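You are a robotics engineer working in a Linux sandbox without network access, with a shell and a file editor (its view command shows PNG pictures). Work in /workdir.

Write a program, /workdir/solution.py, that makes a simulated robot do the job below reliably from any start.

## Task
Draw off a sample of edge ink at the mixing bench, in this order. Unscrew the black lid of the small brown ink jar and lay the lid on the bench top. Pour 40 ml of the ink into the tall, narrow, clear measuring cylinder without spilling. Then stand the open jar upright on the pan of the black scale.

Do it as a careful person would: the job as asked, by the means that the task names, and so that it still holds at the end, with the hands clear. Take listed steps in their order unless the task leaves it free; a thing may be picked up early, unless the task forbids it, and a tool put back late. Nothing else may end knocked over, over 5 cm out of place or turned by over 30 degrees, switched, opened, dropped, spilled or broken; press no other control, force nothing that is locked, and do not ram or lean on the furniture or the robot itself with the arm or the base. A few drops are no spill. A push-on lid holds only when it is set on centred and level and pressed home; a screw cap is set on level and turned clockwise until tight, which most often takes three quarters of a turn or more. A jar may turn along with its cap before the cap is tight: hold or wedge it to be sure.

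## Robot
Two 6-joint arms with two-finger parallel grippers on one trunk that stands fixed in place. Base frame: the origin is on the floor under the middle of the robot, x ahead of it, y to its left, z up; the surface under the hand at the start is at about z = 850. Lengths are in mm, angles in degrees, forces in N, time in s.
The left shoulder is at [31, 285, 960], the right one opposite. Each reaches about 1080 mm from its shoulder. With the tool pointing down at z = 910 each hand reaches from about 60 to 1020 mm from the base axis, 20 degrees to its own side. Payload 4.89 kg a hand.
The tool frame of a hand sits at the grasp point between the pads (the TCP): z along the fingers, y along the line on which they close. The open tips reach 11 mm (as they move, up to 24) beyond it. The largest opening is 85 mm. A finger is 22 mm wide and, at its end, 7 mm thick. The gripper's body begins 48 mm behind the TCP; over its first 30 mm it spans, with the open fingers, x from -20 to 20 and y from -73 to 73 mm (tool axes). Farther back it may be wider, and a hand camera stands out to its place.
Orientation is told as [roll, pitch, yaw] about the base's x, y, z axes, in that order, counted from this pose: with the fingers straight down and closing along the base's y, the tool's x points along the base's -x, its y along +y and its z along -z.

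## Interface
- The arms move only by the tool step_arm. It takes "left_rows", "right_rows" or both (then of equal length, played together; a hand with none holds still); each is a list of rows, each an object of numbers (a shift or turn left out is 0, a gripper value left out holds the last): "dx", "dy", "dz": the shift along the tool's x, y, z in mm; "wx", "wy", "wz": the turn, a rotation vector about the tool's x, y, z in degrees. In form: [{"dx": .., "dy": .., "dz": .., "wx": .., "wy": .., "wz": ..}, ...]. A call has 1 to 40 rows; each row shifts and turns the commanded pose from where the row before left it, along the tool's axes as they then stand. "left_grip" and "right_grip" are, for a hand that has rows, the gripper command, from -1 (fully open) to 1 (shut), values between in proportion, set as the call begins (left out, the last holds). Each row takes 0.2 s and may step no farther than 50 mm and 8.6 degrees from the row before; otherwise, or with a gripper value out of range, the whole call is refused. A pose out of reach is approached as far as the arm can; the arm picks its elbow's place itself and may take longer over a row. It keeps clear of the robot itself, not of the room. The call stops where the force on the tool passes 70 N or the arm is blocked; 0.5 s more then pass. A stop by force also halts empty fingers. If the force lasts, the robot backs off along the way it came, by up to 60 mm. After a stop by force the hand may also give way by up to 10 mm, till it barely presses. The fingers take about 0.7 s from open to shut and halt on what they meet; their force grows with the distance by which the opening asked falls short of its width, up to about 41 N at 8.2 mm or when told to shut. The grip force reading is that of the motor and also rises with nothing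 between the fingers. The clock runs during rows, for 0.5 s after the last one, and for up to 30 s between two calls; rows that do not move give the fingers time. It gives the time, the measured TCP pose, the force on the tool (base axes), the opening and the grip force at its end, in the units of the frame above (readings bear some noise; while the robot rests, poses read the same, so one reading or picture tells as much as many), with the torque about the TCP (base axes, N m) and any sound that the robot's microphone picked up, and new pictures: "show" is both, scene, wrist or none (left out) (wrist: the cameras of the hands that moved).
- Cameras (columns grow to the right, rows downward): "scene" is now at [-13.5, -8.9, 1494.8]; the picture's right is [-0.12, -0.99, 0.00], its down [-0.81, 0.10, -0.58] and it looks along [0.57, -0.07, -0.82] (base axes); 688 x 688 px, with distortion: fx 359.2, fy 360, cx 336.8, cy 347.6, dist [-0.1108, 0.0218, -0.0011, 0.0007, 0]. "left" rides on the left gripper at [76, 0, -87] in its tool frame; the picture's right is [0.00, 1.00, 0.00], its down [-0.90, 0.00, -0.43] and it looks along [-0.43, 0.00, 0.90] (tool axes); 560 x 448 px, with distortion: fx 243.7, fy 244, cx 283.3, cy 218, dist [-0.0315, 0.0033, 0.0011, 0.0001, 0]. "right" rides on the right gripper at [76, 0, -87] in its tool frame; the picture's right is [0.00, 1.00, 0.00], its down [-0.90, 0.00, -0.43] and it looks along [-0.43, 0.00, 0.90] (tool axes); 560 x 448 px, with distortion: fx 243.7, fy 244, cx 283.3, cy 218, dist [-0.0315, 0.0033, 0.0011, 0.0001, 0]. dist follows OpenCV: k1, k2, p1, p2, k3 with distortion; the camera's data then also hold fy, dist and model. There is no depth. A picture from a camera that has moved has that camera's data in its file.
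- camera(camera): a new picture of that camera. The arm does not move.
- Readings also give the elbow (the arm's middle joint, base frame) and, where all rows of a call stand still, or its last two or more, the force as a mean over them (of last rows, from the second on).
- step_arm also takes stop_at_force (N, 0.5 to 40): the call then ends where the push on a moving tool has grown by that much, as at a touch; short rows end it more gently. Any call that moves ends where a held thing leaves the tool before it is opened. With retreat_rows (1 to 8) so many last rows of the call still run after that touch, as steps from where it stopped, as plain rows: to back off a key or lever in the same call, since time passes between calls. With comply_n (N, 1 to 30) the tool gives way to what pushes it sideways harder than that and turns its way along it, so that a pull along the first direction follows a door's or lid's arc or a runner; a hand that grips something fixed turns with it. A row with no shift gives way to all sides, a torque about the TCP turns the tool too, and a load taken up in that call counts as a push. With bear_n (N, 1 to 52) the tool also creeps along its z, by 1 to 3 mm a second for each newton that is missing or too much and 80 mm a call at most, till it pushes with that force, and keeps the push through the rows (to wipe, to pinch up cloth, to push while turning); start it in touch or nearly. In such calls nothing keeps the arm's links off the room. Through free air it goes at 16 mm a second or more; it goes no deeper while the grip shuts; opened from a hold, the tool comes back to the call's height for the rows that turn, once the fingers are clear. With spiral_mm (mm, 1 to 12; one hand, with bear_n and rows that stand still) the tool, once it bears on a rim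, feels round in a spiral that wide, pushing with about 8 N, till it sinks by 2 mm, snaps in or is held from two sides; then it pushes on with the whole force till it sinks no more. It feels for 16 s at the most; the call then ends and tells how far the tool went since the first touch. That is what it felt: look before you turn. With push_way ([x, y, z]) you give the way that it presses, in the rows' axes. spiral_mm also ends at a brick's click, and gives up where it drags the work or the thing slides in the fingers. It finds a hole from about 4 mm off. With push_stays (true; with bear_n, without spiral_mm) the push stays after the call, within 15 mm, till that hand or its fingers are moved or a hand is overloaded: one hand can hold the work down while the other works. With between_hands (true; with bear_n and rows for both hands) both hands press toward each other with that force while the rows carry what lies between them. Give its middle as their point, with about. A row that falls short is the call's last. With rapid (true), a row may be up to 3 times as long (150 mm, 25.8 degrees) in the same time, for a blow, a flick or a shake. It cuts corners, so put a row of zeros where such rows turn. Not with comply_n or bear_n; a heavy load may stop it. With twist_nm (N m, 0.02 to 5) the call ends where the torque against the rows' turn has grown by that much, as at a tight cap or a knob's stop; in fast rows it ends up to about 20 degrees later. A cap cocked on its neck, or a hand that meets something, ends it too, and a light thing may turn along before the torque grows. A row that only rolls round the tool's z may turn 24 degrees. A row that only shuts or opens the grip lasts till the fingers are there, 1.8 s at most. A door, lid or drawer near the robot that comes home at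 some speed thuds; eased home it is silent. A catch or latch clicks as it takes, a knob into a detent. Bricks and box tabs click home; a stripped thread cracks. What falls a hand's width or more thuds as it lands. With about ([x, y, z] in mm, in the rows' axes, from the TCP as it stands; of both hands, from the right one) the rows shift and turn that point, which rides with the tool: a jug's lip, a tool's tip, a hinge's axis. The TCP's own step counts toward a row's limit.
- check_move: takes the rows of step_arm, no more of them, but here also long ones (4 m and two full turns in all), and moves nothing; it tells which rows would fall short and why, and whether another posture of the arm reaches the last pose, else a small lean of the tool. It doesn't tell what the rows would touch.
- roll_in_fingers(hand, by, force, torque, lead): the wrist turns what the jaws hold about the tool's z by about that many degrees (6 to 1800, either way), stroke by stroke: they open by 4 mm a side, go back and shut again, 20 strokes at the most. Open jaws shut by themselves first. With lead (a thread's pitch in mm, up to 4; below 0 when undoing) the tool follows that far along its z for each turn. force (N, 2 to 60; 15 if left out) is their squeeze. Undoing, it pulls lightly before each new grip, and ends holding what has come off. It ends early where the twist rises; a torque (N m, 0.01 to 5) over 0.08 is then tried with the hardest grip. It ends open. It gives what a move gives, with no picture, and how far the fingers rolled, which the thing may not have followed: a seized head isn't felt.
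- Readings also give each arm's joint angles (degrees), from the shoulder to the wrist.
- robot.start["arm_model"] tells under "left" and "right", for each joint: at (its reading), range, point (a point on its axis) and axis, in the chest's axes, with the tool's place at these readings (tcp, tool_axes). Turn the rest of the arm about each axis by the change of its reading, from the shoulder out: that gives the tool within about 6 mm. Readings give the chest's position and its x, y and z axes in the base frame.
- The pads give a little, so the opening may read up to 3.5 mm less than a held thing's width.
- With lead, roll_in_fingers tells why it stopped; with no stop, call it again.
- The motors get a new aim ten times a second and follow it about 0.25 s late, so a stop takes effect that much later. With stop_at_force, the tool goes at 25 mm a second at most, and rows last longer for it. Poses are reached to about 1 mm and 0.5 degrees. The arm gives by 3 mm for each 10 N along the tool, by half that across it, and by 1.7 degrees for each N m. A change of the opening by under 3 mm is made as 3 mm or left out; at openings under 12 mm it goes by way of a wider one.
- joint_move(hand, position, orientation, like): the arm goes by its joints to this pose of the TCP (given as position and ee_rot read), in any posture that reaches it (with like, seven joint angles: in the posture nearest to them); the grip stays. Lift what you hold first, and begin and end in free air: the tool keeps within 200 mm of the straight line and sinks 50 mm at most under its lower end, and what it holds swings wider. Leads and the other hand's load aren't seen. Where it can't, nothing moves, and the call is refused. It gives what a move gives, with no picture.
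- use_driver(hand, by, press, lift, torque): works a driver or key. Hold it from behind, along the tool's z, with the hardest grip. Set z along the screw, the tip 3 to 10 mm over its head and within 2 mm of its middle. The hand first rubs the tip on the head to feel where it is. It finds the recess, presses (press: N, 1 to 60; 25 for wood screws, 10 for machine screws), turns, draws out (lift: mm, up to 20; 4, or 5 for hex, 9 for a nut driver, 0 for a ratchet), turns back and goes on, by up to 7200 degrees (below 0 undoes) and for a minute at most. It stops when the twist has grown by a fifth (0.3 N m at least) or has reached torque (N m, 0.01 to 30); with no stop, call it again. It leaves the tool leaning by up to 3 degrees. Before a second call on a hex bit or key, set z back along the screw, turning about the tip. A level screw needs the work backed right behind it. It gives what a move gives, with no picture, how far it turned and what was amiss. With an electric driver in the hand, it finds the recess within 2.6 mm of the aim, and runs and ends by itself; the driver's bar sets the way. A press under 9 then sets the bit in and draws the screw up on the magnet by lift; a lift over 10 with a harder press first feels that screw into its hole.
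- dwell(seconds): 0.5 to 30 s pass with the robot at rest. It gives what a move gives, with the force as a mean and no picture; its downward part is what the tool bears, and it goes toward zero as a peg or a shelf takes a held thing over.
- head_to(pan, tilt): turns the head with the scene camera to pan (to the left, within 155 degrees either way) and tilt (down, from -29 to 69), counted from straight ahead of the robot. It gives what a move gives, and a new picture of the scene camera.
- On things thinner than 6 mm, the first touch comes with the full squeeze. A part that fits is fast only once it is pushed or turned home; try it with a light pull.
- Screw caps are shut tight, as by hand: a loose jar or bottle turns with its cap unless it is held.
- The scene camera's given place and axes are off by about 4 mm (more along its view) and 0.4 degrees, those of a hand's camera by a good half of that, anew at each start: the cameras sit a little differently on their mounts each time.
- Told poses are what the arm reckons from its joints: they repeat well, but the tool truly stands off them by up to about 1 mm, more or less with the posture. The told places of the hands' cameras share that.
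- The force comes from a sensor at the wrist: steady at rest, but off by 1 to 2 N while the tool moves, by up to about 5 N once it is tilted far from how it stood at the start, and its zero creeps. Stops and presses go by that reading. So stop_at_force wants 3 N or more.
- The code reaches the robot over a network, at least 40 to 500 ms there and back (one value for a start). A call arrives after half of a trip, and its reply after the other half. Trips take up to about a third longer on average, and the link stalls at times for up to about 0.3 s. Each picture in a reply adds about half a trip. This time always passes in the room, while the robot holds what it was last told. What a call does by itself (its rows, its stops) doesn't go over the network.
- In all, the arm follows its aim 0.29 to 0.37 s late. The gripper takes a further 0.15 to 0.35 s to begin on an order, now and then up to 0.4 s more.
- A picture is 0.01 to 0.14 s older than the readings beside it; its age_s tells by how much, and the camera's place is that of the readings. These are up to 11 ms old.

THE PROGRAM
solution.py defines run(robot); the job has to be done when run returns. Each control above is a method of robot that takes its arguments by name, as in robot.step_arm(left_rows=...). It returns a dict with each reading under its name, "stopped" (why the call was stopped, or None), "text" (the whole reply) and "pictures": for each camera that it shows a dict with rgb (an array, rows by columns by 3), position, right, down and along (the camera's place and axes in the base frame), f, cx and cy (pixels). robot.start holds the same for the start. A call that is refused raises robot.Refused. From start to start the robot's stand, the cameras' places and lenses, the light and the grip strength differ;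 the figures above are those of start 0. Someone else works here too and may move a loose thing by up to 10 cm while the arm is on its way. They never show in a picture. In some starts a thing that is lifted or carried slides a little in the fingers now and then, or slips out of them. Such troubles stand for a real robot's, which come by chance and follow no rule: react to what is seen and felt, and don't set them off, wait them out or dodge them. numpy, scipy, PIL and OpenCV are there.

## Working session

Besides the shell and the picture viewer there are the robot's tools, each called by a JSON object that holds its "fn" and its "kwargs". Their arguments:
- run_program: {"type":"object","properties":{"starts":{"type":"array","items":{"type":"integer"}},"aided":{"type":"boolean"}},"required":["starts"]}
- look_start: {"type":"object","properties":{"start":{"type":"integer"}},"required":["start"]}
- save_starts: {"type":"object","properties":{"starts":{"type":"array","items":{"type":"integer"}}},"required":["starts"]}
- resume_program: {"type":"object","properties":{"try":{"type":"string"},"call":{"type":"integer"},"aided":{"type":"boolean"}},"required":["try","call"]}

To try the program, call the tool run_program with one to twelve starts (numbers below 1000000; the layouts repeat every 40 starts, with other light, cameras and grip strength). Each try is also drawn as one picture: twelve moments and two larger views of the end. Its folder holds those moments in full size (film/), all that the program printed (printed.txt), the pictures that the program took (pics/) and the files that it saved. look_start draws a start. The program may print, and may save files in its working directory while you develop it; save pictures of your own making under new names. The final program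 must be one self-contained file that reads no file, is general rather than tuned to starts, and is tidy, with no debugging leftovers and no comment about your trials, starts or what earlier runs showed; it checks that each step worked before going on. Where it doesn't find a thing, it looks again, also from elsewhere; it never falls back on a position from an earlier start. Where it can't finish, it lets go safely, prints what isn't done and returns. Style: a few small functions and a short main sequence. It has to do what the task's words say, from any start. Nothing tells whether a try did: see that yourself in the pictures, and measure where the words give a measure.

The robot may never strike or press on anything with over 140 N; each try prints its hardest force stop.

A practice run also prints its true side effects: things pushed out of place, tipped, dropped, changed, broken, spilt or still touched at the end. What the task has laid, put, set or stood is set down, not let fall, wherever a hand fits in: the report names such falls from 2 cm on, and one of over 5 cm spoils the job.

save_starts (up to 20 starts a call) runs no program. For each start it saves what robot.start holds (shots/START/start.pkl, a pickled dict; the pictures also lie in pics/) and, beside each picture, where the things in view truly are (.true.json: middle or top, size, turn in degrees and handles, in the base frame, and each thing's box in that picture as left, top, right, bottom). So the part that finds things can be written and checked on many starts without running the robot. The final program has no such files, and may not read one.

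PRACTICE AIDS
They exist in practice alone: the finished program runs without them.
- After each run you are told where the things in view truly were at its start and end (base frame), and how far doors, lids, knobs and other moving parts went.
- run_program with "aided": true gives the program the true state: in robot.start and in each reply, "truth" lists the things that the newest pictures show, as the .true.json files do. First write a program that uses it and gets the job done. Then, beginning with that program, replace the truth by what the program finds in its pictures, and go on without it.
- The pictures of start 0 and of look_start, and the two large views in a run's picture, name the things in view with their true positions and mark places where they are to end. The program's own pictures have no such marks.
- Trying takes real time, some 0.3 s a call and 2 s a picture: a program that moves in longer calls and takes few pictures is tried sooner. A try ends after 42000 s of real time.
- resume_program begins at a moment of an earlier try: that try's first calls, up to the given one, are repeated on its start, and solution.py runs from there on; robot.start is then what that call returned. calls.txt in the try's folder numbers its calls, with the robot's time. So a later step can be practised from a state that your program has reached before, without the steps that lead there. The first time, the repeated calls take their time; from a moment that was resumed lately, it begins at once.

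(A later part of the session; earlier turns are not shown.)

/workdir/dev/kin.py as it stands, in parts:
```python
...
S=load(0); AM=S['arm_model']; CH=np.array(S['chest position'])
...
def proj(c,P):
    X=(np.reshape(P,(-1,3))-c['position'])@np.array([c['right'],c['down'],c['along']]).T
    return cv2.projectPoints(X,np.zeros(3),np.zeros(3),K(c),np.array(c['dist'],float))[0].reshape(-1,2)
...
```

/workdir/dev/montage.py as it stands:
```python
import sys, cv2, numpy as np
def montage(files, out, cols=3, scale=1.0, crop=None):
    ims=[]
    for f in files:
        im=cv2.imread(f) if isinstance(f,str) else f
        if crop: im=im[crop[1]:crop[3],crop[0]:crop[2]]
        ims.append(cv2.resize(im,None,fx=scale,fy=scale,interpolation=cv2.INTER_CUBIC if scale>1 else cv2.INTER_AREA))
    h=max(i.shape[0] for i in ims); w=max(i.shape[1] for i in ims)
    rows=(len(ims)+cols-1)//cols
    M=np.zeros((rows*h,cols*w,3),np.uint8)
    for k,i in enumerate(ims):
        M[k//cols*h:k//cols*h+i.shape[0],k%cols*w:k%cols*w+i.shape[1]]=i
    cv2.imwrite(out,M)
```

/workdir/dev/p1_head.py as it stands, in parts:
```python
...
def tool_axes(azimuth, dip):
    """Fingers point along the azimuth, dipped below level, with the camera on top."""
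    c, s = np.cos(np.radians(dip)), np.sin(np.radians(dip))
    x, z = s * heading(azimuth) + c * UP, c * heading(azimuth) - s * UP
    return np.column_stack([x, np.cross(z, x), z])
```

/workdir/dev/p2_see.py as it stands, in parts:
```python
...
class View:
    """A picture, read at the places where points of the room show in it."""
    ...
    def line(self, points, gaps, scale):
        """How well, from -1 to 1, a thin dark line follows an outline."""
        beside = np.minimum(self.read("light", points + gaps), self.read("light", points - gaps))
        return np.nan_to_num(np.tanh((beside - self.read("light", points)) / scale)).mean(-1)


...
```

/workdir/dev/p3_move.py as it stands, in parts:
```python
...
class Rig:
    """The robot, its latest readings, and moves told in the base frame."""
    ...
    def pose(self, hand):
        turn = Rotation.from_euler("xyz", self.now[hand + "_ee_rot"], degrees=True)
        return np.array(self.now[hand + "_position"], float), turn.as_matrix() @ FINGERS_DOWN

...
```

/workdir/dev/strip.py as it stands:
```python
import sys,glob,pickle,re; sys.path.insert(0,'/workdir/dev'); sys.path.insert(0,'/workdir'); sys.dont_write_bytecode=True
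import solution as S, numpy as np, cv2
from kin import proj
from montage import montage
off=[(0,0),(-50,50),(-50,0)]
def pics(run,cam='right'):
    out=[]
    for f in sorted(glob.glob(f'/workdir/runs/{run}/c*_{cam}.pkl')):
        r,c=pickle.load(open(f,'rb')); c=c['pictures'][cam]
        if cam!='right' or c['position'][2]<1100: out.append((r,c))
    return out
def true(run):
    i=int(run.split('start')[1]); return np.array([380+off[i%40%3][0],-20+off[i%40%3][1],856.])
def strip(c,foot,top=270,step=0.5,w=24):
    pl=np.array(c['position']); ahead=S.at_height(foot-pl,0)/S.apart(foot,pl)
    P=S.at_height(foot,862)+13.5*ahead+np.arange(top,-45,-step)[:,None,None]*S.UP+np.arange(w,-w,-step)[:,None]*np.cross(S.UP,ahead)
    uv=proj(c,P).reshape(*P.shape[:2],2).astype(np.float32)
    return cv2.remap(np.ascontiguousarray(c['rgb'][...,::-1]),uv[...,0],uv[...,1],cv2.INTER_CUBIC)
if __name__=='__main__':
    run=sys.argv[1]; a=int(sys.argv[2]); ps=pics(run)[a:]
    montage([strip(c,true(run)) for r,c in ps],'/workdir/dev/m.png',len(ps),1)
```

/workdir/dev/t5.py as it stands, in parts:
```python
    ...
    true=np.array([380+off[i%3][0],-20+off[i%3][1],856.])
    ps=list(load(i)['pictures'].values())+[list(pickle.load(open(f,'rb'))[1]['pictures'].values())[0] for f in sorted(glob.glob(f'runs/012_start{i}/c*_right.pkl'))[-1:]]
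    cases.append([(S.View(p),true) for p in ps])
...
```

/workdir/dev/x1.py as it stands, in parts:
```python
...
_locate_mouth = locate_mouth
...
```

View /workdir/dev/m.png

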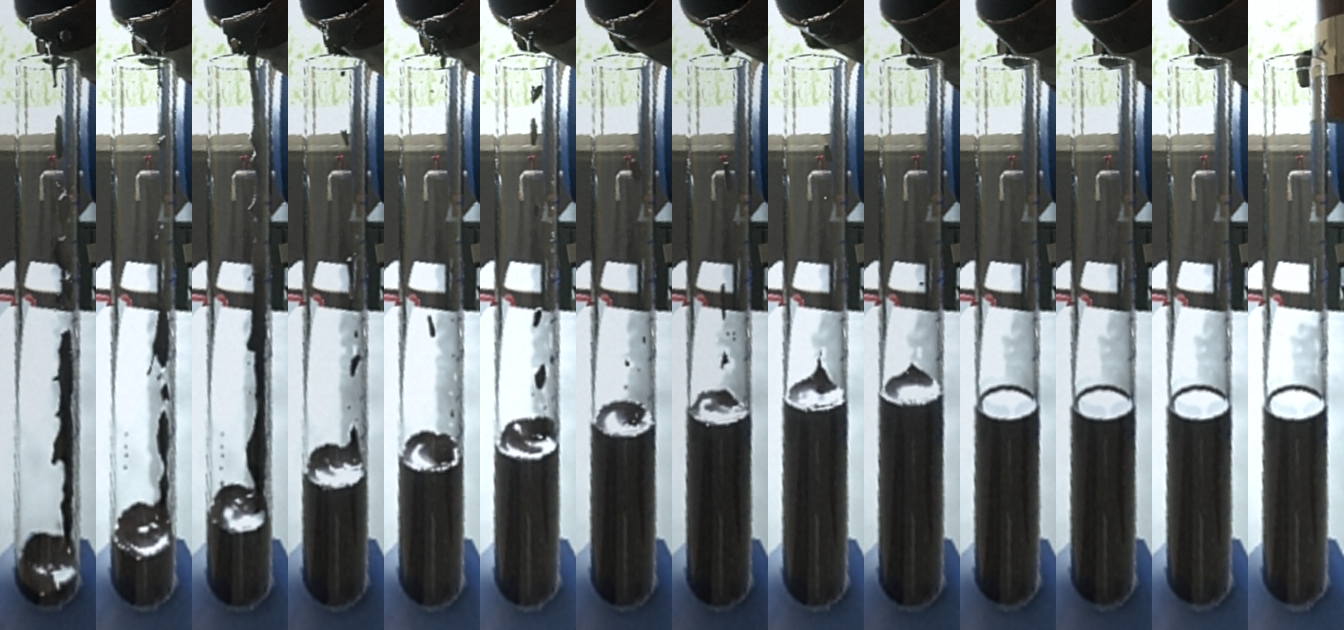

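```bash
cd /workdir && cat > dev/t6.py <<'E'
from strip import *
import os; os.chdir('/tmp')
M=dict(zip(range(1,13),(136,146,164,156,142,172,132,132,159,158,162,135)))
ims=[]
for i in sorted(M,key=M.get):
    r,c=pics(f'012_start{i}','left')[1 if i!=11 else 2]
    rig=S.Rig(type('R',(),{'start':r})); p,A=rig.pose('left'); v=S.View(c)
    h,s=S._locate_mouth(v,p,A,np.array([36,0,-13,16.]))
    mid=p+A@h[:3]; F=A@S.tool_axes(0,h[3]).T
    a=np.radians(np.linspace(50,-50,100)); d=np.arange(5,-80,-0.2)
    P=mid+(29.8*(np.cos(a)[:,None]*F[:,0]+np.sin(a)[:,None]*F[:,1]))[None]+d[:,None,None]*F[:,2]
    uv=proj(c,P).reshape(*P.shape[:2],2).astype(np.float32)
    im=cv2.remap(cv2.GaussianBlur(np.ascontiguousarray(c['rgb'][...,::-1]),(0,0),0.8),uv[...,0],uv[...,1],cv2.INTER_CUBIC)
    im=np.clip(im*(140/np.percentile(im[60:,:,2],90)),0,255).astype(np.uint8)
    for k in range(0,80,10): cv2.line(im,(0,25+5*k),(6,25+5*k),(0,255,0))
    cv2.putText(im,str(M[i]),(30,415),0,0.5,(255,255,255)); ims.append(im)
montage(ims,'/workdir/dev/m.png',12,1)
E
cd dev; python3 t6.py
```

```text
(no output)
```

View /workdir/dev/m.png

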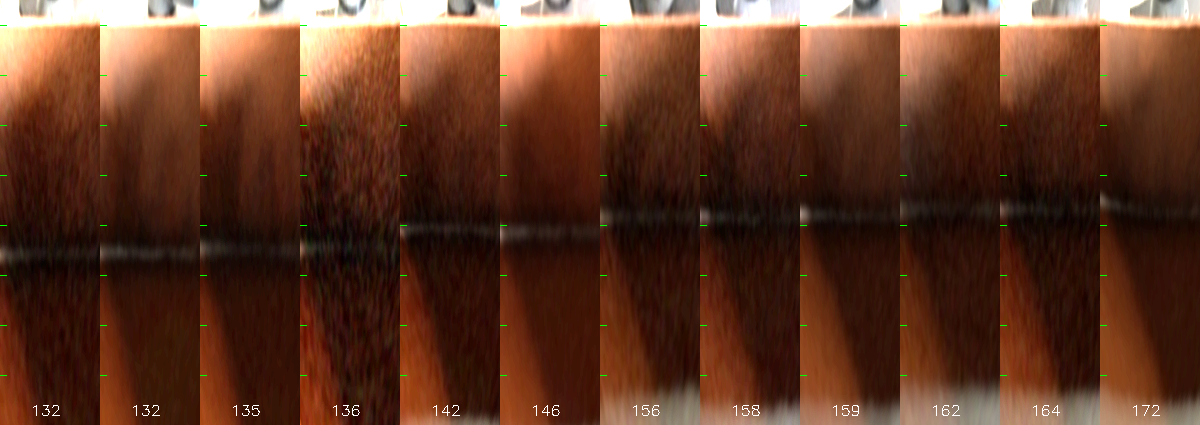

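```bash
cd /workdir
cat > dev/t7.py <<'E'
from strip import *
rows=[]
for i,n in ((7,9),(2,15),(9,13),(11,7),(6,11)):
    run=f'013_start{i}'; ps=pics(run)[-n:]
    ps=ps[:-3]+ps[-1:]
    rows+= [strip(c,true(run),125,0.6,18) for r,c in ps]
montage(rows,'/workdir/dev/m.png',23,1)
E
cd dev; python3 t7.py
```

```text
(no output)
```

View /workdir/dev/m.png

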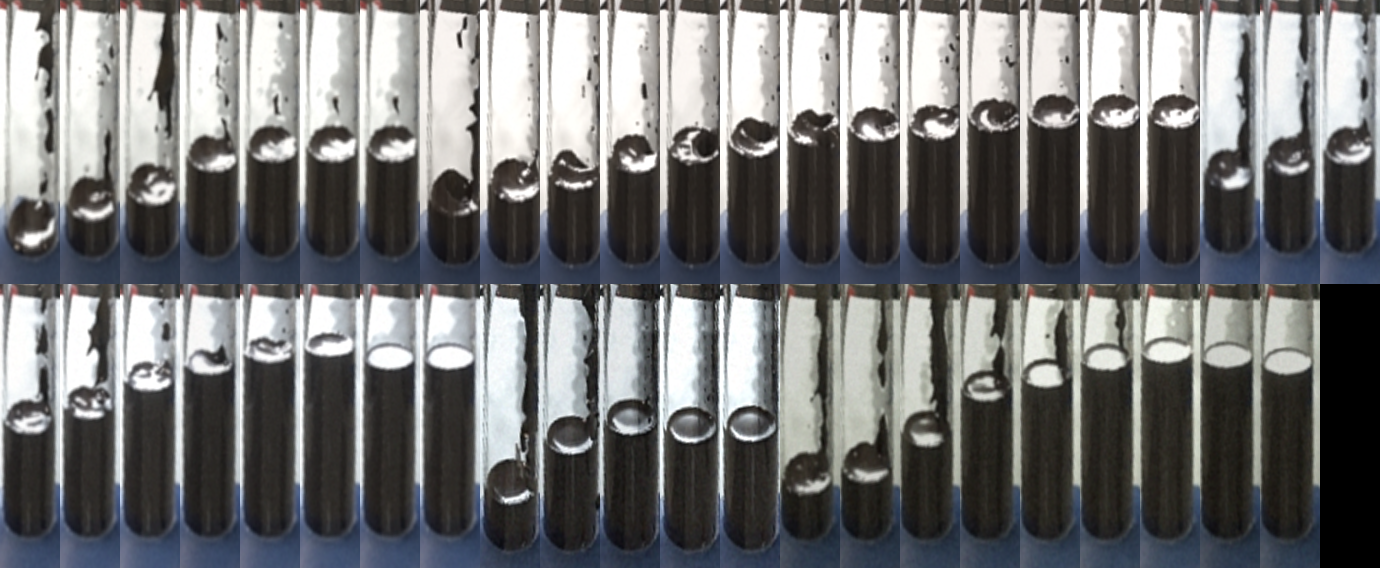

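```bash
cd /workdir; ls; ls dev; ls runs; wc -l dev/p*.py dev/x*.py
```

```text
dev
pics
runs
shots
solution.py
start0
build.sh
e1.py
e2.py
e3.py
e4.py
e5.py
kin.py
lib.py
lint.py
m.png
m2.png
montage.py
p1_head.py
p2_see.py
p3_move.py
p4_steps.py
p5_pour.py
p6_main.py
plan.py
strip.py
t1.py
t2.py
t3.py
t4.py
t5.py
t6.py
t7.py
x1.py
x2.py
x3.py
002_start0
003_start0
004_start0
005_start0
006_start0
007_start0
008_start0
009_start1
009_start2
009_start3
010_start1
011_start1
011_start10
011_start11
011_start12
011_start2
011_start3
011_start4
011_start5
011_start6
011_start7
011_start8
011_start9
012_start1
012_start10
012_start11
012_start12
012_start2
012_start3
012_start4
012_start5
012_start6
012_start7
012_start8
012_start9
013_start1
013_start11
013_start2
013_start6
013_start7
013_start9
   55 dev/p1_head.py
  152 dev/p2_see.py
   93 dev/p3_move.py
   76 dev/p4_steps.py
   48 dev/p5_pour.py
    0 dev/p6_main.py
   16 dev/plan.py
   27 dev/x1.py
   71 dev/x2.py
   27 dev/x3.py
  565 total
```

```bash
cd /workdir; cat dev/p1_head.py dev/p2_see.py
```

```text
"""Open the ink jar, pour 40 ml into the measuring cylinder, stand the jar on the scale.

The left hand holds the jar from the side. The right hand unscrews the lid and
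otherwise serves as a camera. Millimetres and degrees, in the base frame.
"""
from functools import partial

import cv2
import numpy as np
from scipy.ndimage import distance_transform_edt, gaussian_filter, map_coordinates
from scipy.optimize import minimize
from scipy.spatial.transform import Rotation

# The bench and the sizes of the things on it.
BENCH = 850.0
WORK_MIDDLE, WORK_HALF = (560.0, 0.0), 420.0
JAR_RADIUS, JAR_BORE, JAR_HEIGHT = 32.0, 29.8, 75.0
LID_RADIUS, LID_HEIGHT, LID_TOP, THREAD_PITCH = 35.7, 14.0, BENCH + 78.0, 4.0
FOOT_RADIUS, FOOT_TOP, RIM_RADIUS, RIM_TOP = 30.5, BENCH + 6.0, 14.7, BENCH + 250.0
TUBE_BORE, TUBE_FLOOR, MM_PER_ML = 13.5, BENCH + 12.0, 1.74
SCALE_HALF, SCALE_TOP, PAN_SHIFT = (85.0, 110.0), BENCH + 18.0, 18.0

# The arms: where the left one stands, how it takes the jar, a height at which a hand
# clears everything, and places from which the right camera surveys the bench.
LEFT_BASE, RIGHT_BASE = (60.0, 420.0), (60.0, -420.0)
GRIP_AZIMUTH, GRIP_DIP, GRIP_HEIGHT = -120.0, 16.0, 35.0
CLEAR = RIM_TOP + 55.0
LOOKOUTS = ((380.0, -110.0, 1260.0), (330.0, -300.0, 1200.0))

UP = np.array([0.0, 0.0, 1.0])
FINGERS_DOWN = np.diag([-1.0, 1.0, -1.0])


class Failed(Exception):
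    """A step could not be done."""


def heading(azimuth):
    return np.array([np.cos(np.radians(azimuth)), np.sin(np.radians(azimuth)), 0.0])


def at_height(point, z):
    return np.array([point[0], point[1], z], float)


def apart(a, b):
    return float(np.hypot(a[0] - b[0], a[1] - b[1]))


def tool_axes(azimuth, dip):
    """Fingers point along the azimuth, dipped below level, with the camera on top."""
    c, s = np.cos(np.radians(dip)), np.sin(np.radians(dip))
    x, z = s * heading(azimuth) + c * UP, c * heading(azimuth) - s * UP
    return np.column_stack([x, np.cross(z, x), z])


# ---------------------------------------------------------------- seeing

class View:
    """A picture, read at the places where points of the room show in it."""

    def __init__(self, picture):
        self.picture = picture
        self.place = np.asarray(picture["position"], float)
        self.axes = np.column_stack([picture[k] for k in ("right", "down", "along")])
        rgb = cv2.GaussianBlur(picture["rgb"].astype(np.float32), (0, 0), 0.7)
        red, green, blue = np.moveaxis(np.log(rgb + 8), 2, 0)
        self.layers = {"light": (red + green + blue) / 3, "warm": red - blue}

    def read(self, layer, points):
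        """Values of a layer at the points; NaN outside the picture."""
        local = (points - self.place) @ self.axes
        x, y = np.moveaxis(local[..., :2] / np.maximum(local[..., 2:], 1.0), -1, 0)
        k1, k2, p1, p2, k3 = self.picture["dist"]
        r2 = x * x + y * y
        gain = 1 + r2 * (k1 + r2 * (k2 + r2 * k3))
        u = self.picture["f"] * (x * gain + 2 * p1 * x * y + p2 * (r2 + 2 * x * x)) + self.picture["cx"]
        v = self.picture["fy"] * (y * gain + 2 * p2 * x * y + p1 * (r2 + 2 * y * y)) + self.picture["cy"]
        return map_coordinates(self.layers[layer], [v, u], order=1, cval=np.nan)

    def edge(self, layer, points, gaps, scale):
        """How well, from -1 to 1, the layer rises outward across an outline."""
        rise = self.read(layer, points + gaps) - self.read(layer, points - gaps)
        return np.nan_to_num(np.tanh(rise / scale)).mean(-1)

    def line(self, points, gaps, scale):
        """How well, from -1 to 1, a thin dark line follows an outline."""
        beside = np.minimum(self.read("light", points + gaps), self.read("light", points - gaps))
        return np.nan_to_num(np.tanh((beside - self.read("light", points)) / scale)).mean(-1)


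def spokes(count, first=0.0, last=360.0):
    return np.array([heading(a) for a in np.linspace(first, last, count, endpoint=False)])


def grid(middle, half, step):
    offsets = np.arange(-half, half + step / 2, step)
    x, y = np.meshgrid(middle[0] + offsets, middle[1] + offsets, indexing="ij")
    return np.stack([x, y, np.full_like(x, middle[2])], -1)


def locate(match, views, middle, half, step=4.0):
    """Best place for match(view, places, blur) in a level square, and its score."""
    places = grid(middle, half, step).reshape(-1, 1, 3)
    scores = np.mean([match(view, places, step) for view in views], 0)
    best, score = places[scores.argmax(), 0], scores.max()
    for blur in (step / 2, step / 4):
        places = grid(best, 2 * blur, blur / 3).reshape(-1, 1, 3)
        best = places[np.sum([match(view, places, blur) for view in views], 0).argmax(), 0]
    return best, score


def match_lid(view, places, blur, radius=LID_RADIUS):
    """An evenly dark disc."""
    out = spokes(32)
    mottled = np.nan_to_num(view.read("light", places + 22 * out[::2]).std(-1))
    return view.edge("light", places + radius * out, blur * out, 0.4) - mottled


def match_rim(view, places, blur):
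    """The far side of the cylinder's rim, a thin dark arc."""
    out = spokes(24, GRIP_AZIMUTH - 60, GRIP_AZIMUTH + 65)
    return view.line(places + RIM_RADIUS * out, (blur + 1) * out, 0.3)


def match_cylinder(view, places, blur):
    """A foot that is blue all over, with plain bench round it."""
    out = spokes(24)
    mottled = (view.read("light", places + 22 * out).std(-1) / 2
               + view.read("warm", places + (FOOT_RADIUS + blur + 2) * out).std(-1))
    return view.edge("warm", places + FOOT_RADIUS * out, (blur + 2) * out, 0.2) - np.nan_to_num(mottled, nan=0.5)


def match_scale(view, places, blur, turn=0.0):
    """A dark rectangle."""
    points, gaps = [], []
    for side in range(4):
        out, along = heading(turn + 90 * side), heading(turn + 90 * side + 90)
        reach, length = SCALE_HALF[side % 2], SCALE_HALF[1 - side % 2]
        points += [reach * out + t * length * along for t in np.linspace(-0.8, 0.8, 8)]
        gaps += [(blur + 2) * out] * 8
    return view.edge("light", places + np.array(points), np.array(gaps), 0.3)


locate_lid = partial(locate, match_lid)
locate_open_jar = partial(locate, partial(match_lid, radius=JAR_RADIUS - 1))
locate_cylinder = partial(locate, match_cylinder)


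def locate_pan(views, near, half):
    """Middle of the pan, which lies away from the scale's bright display, and the score."""
    fits = [(*locate(partial(match_scale, turn=turn), views, near, half, 6.0), turn)
            for turn in range(-42, 43, 7)]
    middle, score, turn = max(fits, key=lambda fit: fit[1])
    shift = heading(turn + 90)
    ends = [np.nanmean([view.read("light", grid(middle + side * 88 * shift, 12, 3)) for view in views])
            for side in (-1, 1)]
    return middle + PAN_SHIFT * shift * np.sign(ends[0] - ends[1]), score


def locate_free_spot(view, near, half):
    """The place on the bench that is farthest from any outline, and that distance."""
    step, margin = 2.0, 60
    places = grid(at_height(near, BENCH), half + step * margin, step)
    busy = np.zeros(places.shape[:2], bool)
    for layer in view.layers:
        flat = gaussian_filter(view.read(layer, places), 1.5)
        busy |= ~(np.hypot(*np.gradient(flat)) < 0.04)
    room = step * distance_transform_edt(~busy)[margin:-margin, margin:-margin]
    return places[margin:-margin, margin:-margin].reshape(-1, 3)[room.argmax()], room.max()


def locate_mouth(view, position, axes, guess):
    """Fit the open jar in the hand: its mouth's middle in tool axes, and the tool's dip to it."""
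    def misfit(jar, blur):
        frame = axes @ tool_axes(0, jar[3]).T
        middle, out, far = position + axes @ jar[:3], spokes(48) @ frame.T, spokes(24, -90, 90) @ frame.T
        return -(view.edge("light", middle + JAR_BORE * out, blur * out, 0.4)
                 + 0.7 * view.edge("warm", middle + JAR_RADIUS * far, -blur * far, 0.6))

    def polish(jar):
        for blur in (2.0, 1.0, 0.5):
            simplex = np.vstack([jar, jar + blur * np.eye(4)])
            fit = minimize(misfit, jar, (blur,), "Nelder-Mead",
                           options={"initial_simplex": simplex, "xatol": 0.05, "fatol": 2e-3})
            jar = fit.x
        return jar, -fit.fun

    jar, score = polish(np.array(guess, float))
    if score < 0.8:
        shifts = [np.array([x, 0, z, dip]) for x in range(-24, 13, 3) for z in range(-18, 19, 3)
                  for dip in range(-18, 19, 6)]
        other = polish(guess + min(shifts, key=lambda shift: misfit(guess + shift, 2.0)))
        jar, score = max((jar, score), other, key=lambda fit: fit[1])
    return jar, score



def read_level(view, empty, foot):
    """Millilitres in the cylinder, from how high its far wall has darkened since it was empty."""
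    ahead = at_height(foot - view.place, 0) / apart(foot, view.place)
    turns, heights = np.radians(np.linspace(-50, 50, 13))[:, None, None], np.arange(-5, 110, 0.5)
    wall = (at_height(foot, TUBE_FLOOR) + heights[:, None] * UP
            + TUBE_BORE * (np.cos(turns) * ahead + np.sin(turns) * np.cross(UP, ahead)))
    loss = empty.read("light", wall) - view.read("light", wall)
    inked = np.tanh((loss - 0.55) / 0.2)
    return max(0.0, np.percentile(heights[inked.cumsum(1).argmax(1)], 25)) / MM_PER_ML
```

```bash
cd /workdir; cat dev/p3_move.py dev/p4_steps.py
```

```text
# ---------------------------------------------------------------- moving

class Rig:
    """The robot, its latest readings, and moves told in the base frame."""

    def __init__(self, robot):
        self.robot, self.now, self.aims = robot, dict(robot.start), {}

    def pose(self, hand):
        turn = Rotation.from_euler("xyz", self.now[hand + "_ee_rot"], degrees=True)
        return np.array(self.now[hand + "_position"], float), turn.as_matrix() @ FINGERS_DOWN

    def force(self, hand):
        return np.array(self.now[hand + "_wrist_force"], float)

    def holds(self, hand, radius):
        return abs(self.now[hand + "_width"] - 2 * radius + 1) < 3.5

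    def look(self, *cameras):
        return [View(self.robot.camera(camera=name)["pictures"][name]) for name in cameras]

    def step(self, hand, rows, **options):
        """Play rows in the tool's axes; tell whether they ran to their end."""
        rows = [dict(zip(("dx", "dy", "dz", "wx", "wy", "wz"), map(float, row))) for row in rows]
        self.now = self.robot.step_arm(**{hand + "_rows": rows}, **options)
        if self.now["stopped"] or any(any(row.values()) for row in rows):
            self.aims.pop(hand, None)
        return not self.now["stopped"]

    def grip(self, hand, command):
        self.step(hand, [np.zeros(6)], **{hand + "_grip": command})

    def move(self, hand, goal, axes=None, speed=150.0, spin=25.0, **options):
        """Go straight to a pose, easing in and out; tell whether the hand got there."""
        start, start_axes = self.pose(hand)
        if hand in self.aims:
            start = (start + self.aims[hand][0]) / 2
            start_axes = Rotation.from_matrix([start_axes, self.aims[hand][1]]).mean().as_matrix()
        axes = start_axes if axes is None else axes
        shift, turn = goal - start, Rotation.from_matrix(start_axes.T @ axes).as_rotvec(degrees=True)
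        count = max(1, int(np.ceil(5 * max(np.linalg.norm(shift) / speed, np.linalg.norm(turn) / spin))))
        share = np.linspace(0, 1, count + 1)
        if "stop_at_force" not in options:
            share = share ** 2 * (3 - 2 * share)
        rows = [part * np.r_[Rotation.from_rotvec(-done * turn, degrees=True).apply(start_axes.T @ shift), turn]
                for done, part in zip(share, np.diff(share))]
        if not all(self.step(hand, rows[k:k + 40], **options) for k in range(0, count, 40)):
            return False
        self.aims[hand] = (np.array(goal, float), axes)
        return np.linalg.norm(self.pose(hand)[0] - goal) < 6

    def go(self, hand, goal, axes=None, **options):
        """A move through free air, which has to arrive."""
        if not self.move(hand, goal, axes, **options):
            raise Failed(f"the {hand} hand did not get through: {self.now['stopped'] or 'out of reach'}")

    def rise(self, hand, z, **options):
        self.go(hand, at_height(self.pose(hand)[0], z), **options)

    def set_down(self, hand, touch):
        """Lower what the hand holds until it is borne; touch is where the hand should then be."""
        self.go(hand, touch + 25 * UP, speed=80)
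        if self.move(hand, touch - 12 * UP, speed=10, stop_at_force=4):
            raise Failed(f"nothing bore what the {hand} hand was setting down")


# ---------------------------------------------------------------- finding

def hover(rig, target, azimuth=-90.0, z=CLEAR):
    """Bring the right hand, fingers down, over a place by a way that clears everything."""
    if rig.pose("right")[0][2] < CLEAR - 10:
        rig.rise("right", CLEAR)
    rig.go("right", at_height(target, z), tool_axes(azimuth, 90))


def watch(rig, target):
    """Bring the right hand beside a place, so that its camera looks at it."""
    hover(rig, target + 110 * heading(-90))


def find(rig, name, locator, near, views, half=130.0):
    """Locate a thing; if it doesn't show, look from elsewhere and over more of the bench."""
    place, score = locator(views, near, half)
    for lookout in LOOKOUTS:
        if score > 0.4:
            break
        hover(rig, lookout, 180.0, lookout[2])
        fits = [locator([view], near, max(half, 250.0)) for view in rig.look("right", "scene")]
        place, score = max(fits, key=lambda fit: fit[1])
    if score <= 0.4:
        raise Failed(f"the {name} was not found")
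    return place


# ---------------------------------------------------------------- jar and lid

def take_jar(rig, jar, locator):
    """Grip the jar's body with the left hand while the right camera watches from above."""
    axes = tool_axes(GRIP_AZIMUTH, GRIP_DIP)
    for _ in range(5):
        grasp = at_height(jar, BENCH + GRIP_HEIGHT)
        rig.go("left", at_height(grasp - 100 * axes[:, 2], BENCH + 170), axes)
        watch(rig, jar)
        for stand_off in (100, 55, 0):
            aimed, jar = jar, find(rig, "jar", locator, jar, rig.look("right"))
            grasp = at_height(jar, BENCH + GRIP_HEIGHT)
            guard = {} if stand_off == 100 else {"speed": 25, "stop_at_force": 6}
            if apart(aimed, jar) > 12 or not rig.move("left", grasp - stand_off * axes[:, 2], axes, **guard):
                break
        else:
            rig.grip("left", 1)
            if rig.holds("left", JAR_RADIUS):
                across = axes[:, 1]
                return jar + across * (across @ (rig.pose("left")[0] - jar))
        back_off(rig)
    raise Failed("the jar could not be gripped")


def back_off(rig):
    """Open the left hand and take it up and away from the jar."""
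    rig.grip("left", -1)
    rig.rise("left", max(BENCH + 170, rig.pose("left")[0][2]), speed=80)


def make_room(rig, jar, cylinder):
    """Slide the held jar to where the right hand fits in between left arm and cylinder."""
    place = jar
    for _ in range(20):
        for thing, least, most in ((RIGHT_BASE, 0, 720), (LEFT_BASE, 325, 900), (cylinder, 150, 900)):
            way = at_height(place, 0) - at_height(thing, 0)
            place = place + way * (np.clip(apart(place, thing), least, most) / apart(place, thing) - 1)
    rig.go("left", rig.pose("left")[0] + place - jar, speed=25)
    return place


def unscrew(rig, lid):
    """Undo the lid stroke by stroke, until a light pull meets no resistance."""
    stroke = 80.0
    start_axes = tool_axes(GRIP_AZIMUTH - stroke / 2, 90)
    rig.go("right", lid + 200 * UP + 50 * heading(-90), start_axes)
    rig.go("right", lid + 40 * UP)
    lid = lid + 3 * UP
    for _ in range(14):
        if not rig.move("right", lid, start_axes, speed=25, stop_at_force=10):
            raise Failed("the fingers could not be set round the lid")
        slack = rig.force("right")
        rig.grip("right", 1)
        if not rig.holds("right", LID_RADIUS):
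            raise Failed("the lid could not be gripped")
        rise = THREAD_PITCH * stroke / 360
        rig.step("right", [np.array([0, 0, -rise, 0, 0, -stroke]) / 8] * 8)
        lid = lid + rise * UP + 0.2 * at_height(rig.force("right") - slack, 0)
        rig.step("right", [(0, 0, -1, 0, 0, 0)] * 3)
        if (slack - rig.force("right"))[2] < 2 and rig.move("right", lid + 20 * UP, speed=10, stop_at_force=5):
            return
        rig.grip("right", -1)
        rig.step("right", [(0, 0, 0, 0, 0, stroke / 4)] * 4)
    raise Failed("the lid did not come off")


def lay_lid(rig, spot):
    """Lay the held lid on the bench and check that it lies there."""
    rig.go("right", at_height(rig.pose("right")[0] + 40 * heading(-90), CLEAR), speed=50)
    hover(rig, spot, -140.0)
    rig.set_down("right", at_height(spot, BENCH + LID_HEIGHT + 3))
    rig.grip("right", -1)
    rig.rise("right", CLEAR)
    find(rig, "laid lid", locate_lid, at_height(spot, BENCH + LID_HEIGHT), rig.look("right"), 30.0)
```

```bash
cd /workdir; cat dev/p5_pour.py dev/x1.py dev/x2.py dev/build.sh dev/strip.py
```

```text
def lift_jar(rig, jar):
    """Lift the open jar clear, taking it anew if it slips out; tell how it sits in the hand."""
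    for _ in range(3):
        position, axes = rig.pose("left")
        held = sight_jar(rig, np.r_[axes.T @ (at_height(jar, BENCH + JAR_HEIGHT) - position), GRIP_DIP])[0]
        if rig.move("left", at_height(position, CLEAR), speed=40) and rig.holds("left", JAR_RADIUS):
            return held
        back_off(rig)
        jar = take_jar(rig, at_height(jar, BENCH + JAR_HEIGHT), locate_open_jar)
    raise Failed("the jar kept slipping out of the fingers")


def sight_jar(rig, held):
    """See how the open jar now sits in the left hand; give that and the view."""
    view = rig.look("left")[0]
    held, score = locate_mouth(view, *rig.pose("left"), held)
    if score < 0.6 or not rig.holds("left", JAR_RADIUS):
        raise Failed("the open jar is not in the hand")
    return held, view


# ---------------------------------------------------------------- pouring

def meet_at_cylinder(rig, foot):
    """Bring the jar behind the cylinder and the right camera low beside it; give foot and view."""
    sideways = tool_axes(127, 18)[:, [1, 0, 2]] * (-1, 1, 1)
    for _ in range(3):
        watch(rig, foot + 40 * heading(-90))
        foot = find(rig, "cylinder", locate_cylinder, foot, rig.look("right"))
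        rig.go("right", at_height(foot + (45, -120, 0), CLEAR), sideways, right_grip=0.9)
        rig.go("right", at_height(foot + (45, -80, 0), BENCH + 180), speed=80)
        rig.go("left", at_height(foot - 90 * heading(GRIP_AZIMUTH), CLEAR), speed=50)
        view = rig.look("right")[0]
        seen, score = locate_cylinder([view], foot, 12.0)
        if score > 0.4:
            return seen, view
    raise Failed("the cylinder could not be kept in view")


def tip(rig, held, rim, tilt, ahead=2.0, spin=15.0):
    """Tilt the jar with its lip so far ahead of the rim's middle, and its wall clear of the rim."""
    axes = tool_axes(GRIP_AZIMUTH, held[3] + tilt)
    lip = held[:3] + JAR_RADIUS * tool_axes(0, held[3])[0]
    slope = np.radians(max(tilt, 25))
    above = max(14, (7 + 17 * np.cos(slope)) / np.sin(slope))
    rig.go("left", rim + ahead * heading(GRIP_AZIMUTH) + above * UP - axes @ lip, axes, speed=40, spin=spin)

import pickle
np.set_printoptions(precision=1, suppress=True, linewidth=170)
def log(*a):
    with open('log.txt', 'a') as f: print(*a, file=f)
class Spy:
    def __init__(s, robot): s.r = robot; s.start = robot.start; s.Refused = robot.Refused; s.n = 0
    def __getattr__(s, k):
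        def call(**a):
            r = getattr(s.r, k)(**a); s.n += 1
            if k == 'camera': pickle.dump((s.last, r), open(f'c{s.n:03d}_{a["camera"]}.pkl', 'wb'))
            elif k in ('step_arm', 'dwell'):
                s.last = {q: v for q, v in r.items() if q != 'pictures'}
                h = 'right' if 'right_rows' in a else 'left'
                snd = [l for l in r['text'].split('\n') if 'sound' in l]
                log('#', s.n, r['time_s'], k[0], h[0], r[h + '_position'], r[h + '_ee_rot'], 'F', r[h + '_wrist_force'], 'w', r[h + '_width'], (r['stopped'] or '')[:80], snd or '')
            return r
        return call
    last = None
_find = find
def find(rig, name, locator, near, views, half=130.0):
    def loc(*a):
        p, s = locator(*a); log('  locate', name, p, round(s, 2)); return p, s
    return _find(rig, name, loc, near, views, half)
_locate_mouth = locate_mouth
def locate_mouth(*a):
    r = _locate_mouth(*a); log('  held', r[0], round(r[1], 2)); return r
def run(robot):
    rig = Rig(Spy(robot))
    try: body(rig, robot)
    except Failed as e:
        print('FAILED', e); rig.look('left', 'right', 'scene')
def pour(rig, held, foot, empty):
    rim = at_height(foot, RIM_TOP)
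    held = sight_jar(rig, held)[0]
    tilt, L = 25.0, []
    def align(half):
        h, view = sight_jar(rig, held)
        r, s = locate(match_rim, [view], rim, half, 1.5); log('  rim', tilt, r, round(s, 2))
        return h, (r if s > 0.5 else rim)
    def read():
        v = read_level(rig.look('right')[0], empty, foot); L.append((rig.now['time_s'], v)); log('  LEVEL', rig.now['time_s'], round(tilt, 1), round(v, 1)); return v
    def wait(): rig.now = rig.robot.dwell(seconds=0.5)
    tip(rig, held, rim, tilt, -40)
    held, rim = align(12)
    tilt = 37.5
    while tilt < 100:
        tilt += 7.5
        tip(rig, held, rim, tilt)
        last = rig.now['time_s']
        if read() > 1: break
        held, rim = align(4.5)
        wait()
        if read() > 1: break
    while tilt < 105:
        wait(); v = read(); t = L[-1][0]
        t0, v0 = [x for x in L if x[0] < t - 1.0][-1]
        rate = max(0, (v - v0) / (t - t0))
        if v + 1.5 * rate >= 40: break
        need = 43 - v - 2.5 * rate
        if t - last > 1.4 and need > 2:
            tilt += float(np.clip(0.7 * need / 2.7, 1, 5)); tip(rig, held, rim, tilt); last = rig.now['time_s']
            v = read()
    top = tilt
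    tilt -= 15; tip(rig, held, rim, tilt, spin=25); read()
    for _ in range(3): wait(); read()
    tip(rig, held, rim, 25, -5, spin=20); rig.look('left'); tip(rig, held, rim, 0, -30, spin=20)
    wait(); print('level', round(read(), 1), 'cut at', round(v, 1), 'rate', round(rate, 1), 'tilt', top)
    return held
def body(rig, robot):
    views = [View(p) for p in robot.start["pictures"].values()]
    jar = find(rig, "jar", locate_lid, at_height(WORK_MIDDLE, LID_TOP), views, WORK_HALF)
    cyl = find(rig, "cylinder", locate_cylinder, at_height(WORK_MIDDLE, FOOT_TOP), views, WORK_HALF)
    pan = find(rig, "scale", locate_pan, at_height(cyl + (400, -150, 0), SCALE_TOP), views, 200)
    spot, room = locate_free_spot(View(robot.start['pictures']['scene']), cyl + (20, -240, 0), 70)
    jar = take_jar(rig, jar, locate_lid)
    watch(rig, cyl)
    cyl = find(rig, "cylinder", locate_cylinder, cyl, rig.look('right'))
    jar = make_room(rig, jar, cyl)
    unscrew(rig, jar)
    lay_lid(rig, spot)
    held = lift_jar(rig, jar)
    foot, empty = meet_at_cylinder(rig, cyl); log('  foot', foot)
    held = pour(rig, held, foot, empty)
    rig.rise('left', CLEAR)
    hover(rig, LOOKOUTS[1], 180, LOOKOUTS[1][2])
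    pan = find(rig, "scale", locate_pan, pan, rig.look('scene'))
    d = pan[:2] - LEFT_BASE; az = np.degrees(np.arctan2(d[1], d[0]) + np.arcsin(366 / np.linalg.norm(d))) - 88
    rig.go('left', at_height(pan + (-60, 130, 0), 1100), tool_axes(az, GRIP_DIP), speed=80)
    rig.go('left', at_height(pan, 990), speed=80)
    held = sight_jar(rig, held)[0]
    A = tool_axes(az, max(held[3], 15))
    touch = pan + JAR_HEIGHT * UP - A @ held[:3]
    rig.go('left', touch + 40 * UP, A, speed=80)
    rig.set_down('left', touch)
    back_off(rig)
    rig.go('left', at_height(pan + (-50, 150, 0), 1020))
    v = rig.look('left', 'scene')
#!/bin/bash
cd /workdir; cat dev/p1_head.py dev/p2_see.py dev/p3_move.py dev/p4_steps.py dev/p5_pour.py dev/p6_main.py "$@" > solution.py; python3 -m py_compile solution.py && wc -l solution.py; rm -rf __pycache__; python3 dev/lint.py; date
import sys,glob,pickle,re; sys.path.insert(0,'/workdir/dev'); sys.path.insert(0,'/workdir'); sys.dont_write_bytecode=True
import solution as S, numpy as np, cv2
from kin import proj
from montage import montage
off=[(0,0),(-50,50),(-50,0)]
def pics(run,cam='right'):
    out=[]
    for f in sorted(glob.glob(f'/workdir/runs/{run}/c*_{cam}.pkl')):
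        r,c=pickle.load(open(f,'rb')); c=c['pictures'][cam]
        if cam!='right' or c['position'][2]<1100: out.append((r,c))
    return out
def true(run):
    i=int(run.split('start')[1]); return np.array([380+off[i%40%3][0],-20+off[i%40%3][1],856.])
def strip(c,foot,top=270,step=0.5,w=24):
    pl=np.array(c['position']); ahead=S.at_height(foot-pl,0)/S.apart(foot,pl)
    P=S.at_height(foot,862)+13.5*ahead+np.arange(top,-45,-step)[:,None,None]*S.UP+np.arange(w,-w,-step)[:,None]*np.cross(S.UP,ahead)
    uv=proj(c,P).reshape(*P.shape[:2],2).astype(np.float32)
    return cv2.remap(np.ascontiguousarray(c['rgb'][...,::-1]),uv[...,0],uv[...,1],cv2.INTER_CUBIC)
if __name__=='__main__':
    run=sys.argv[1]; a=int(sys.argv[2]); ps=pics(run)[a:]
    montage([strip(c,true(run)) for r,c in ps],'/workdir/dev/m.png',len(ps),1)
```

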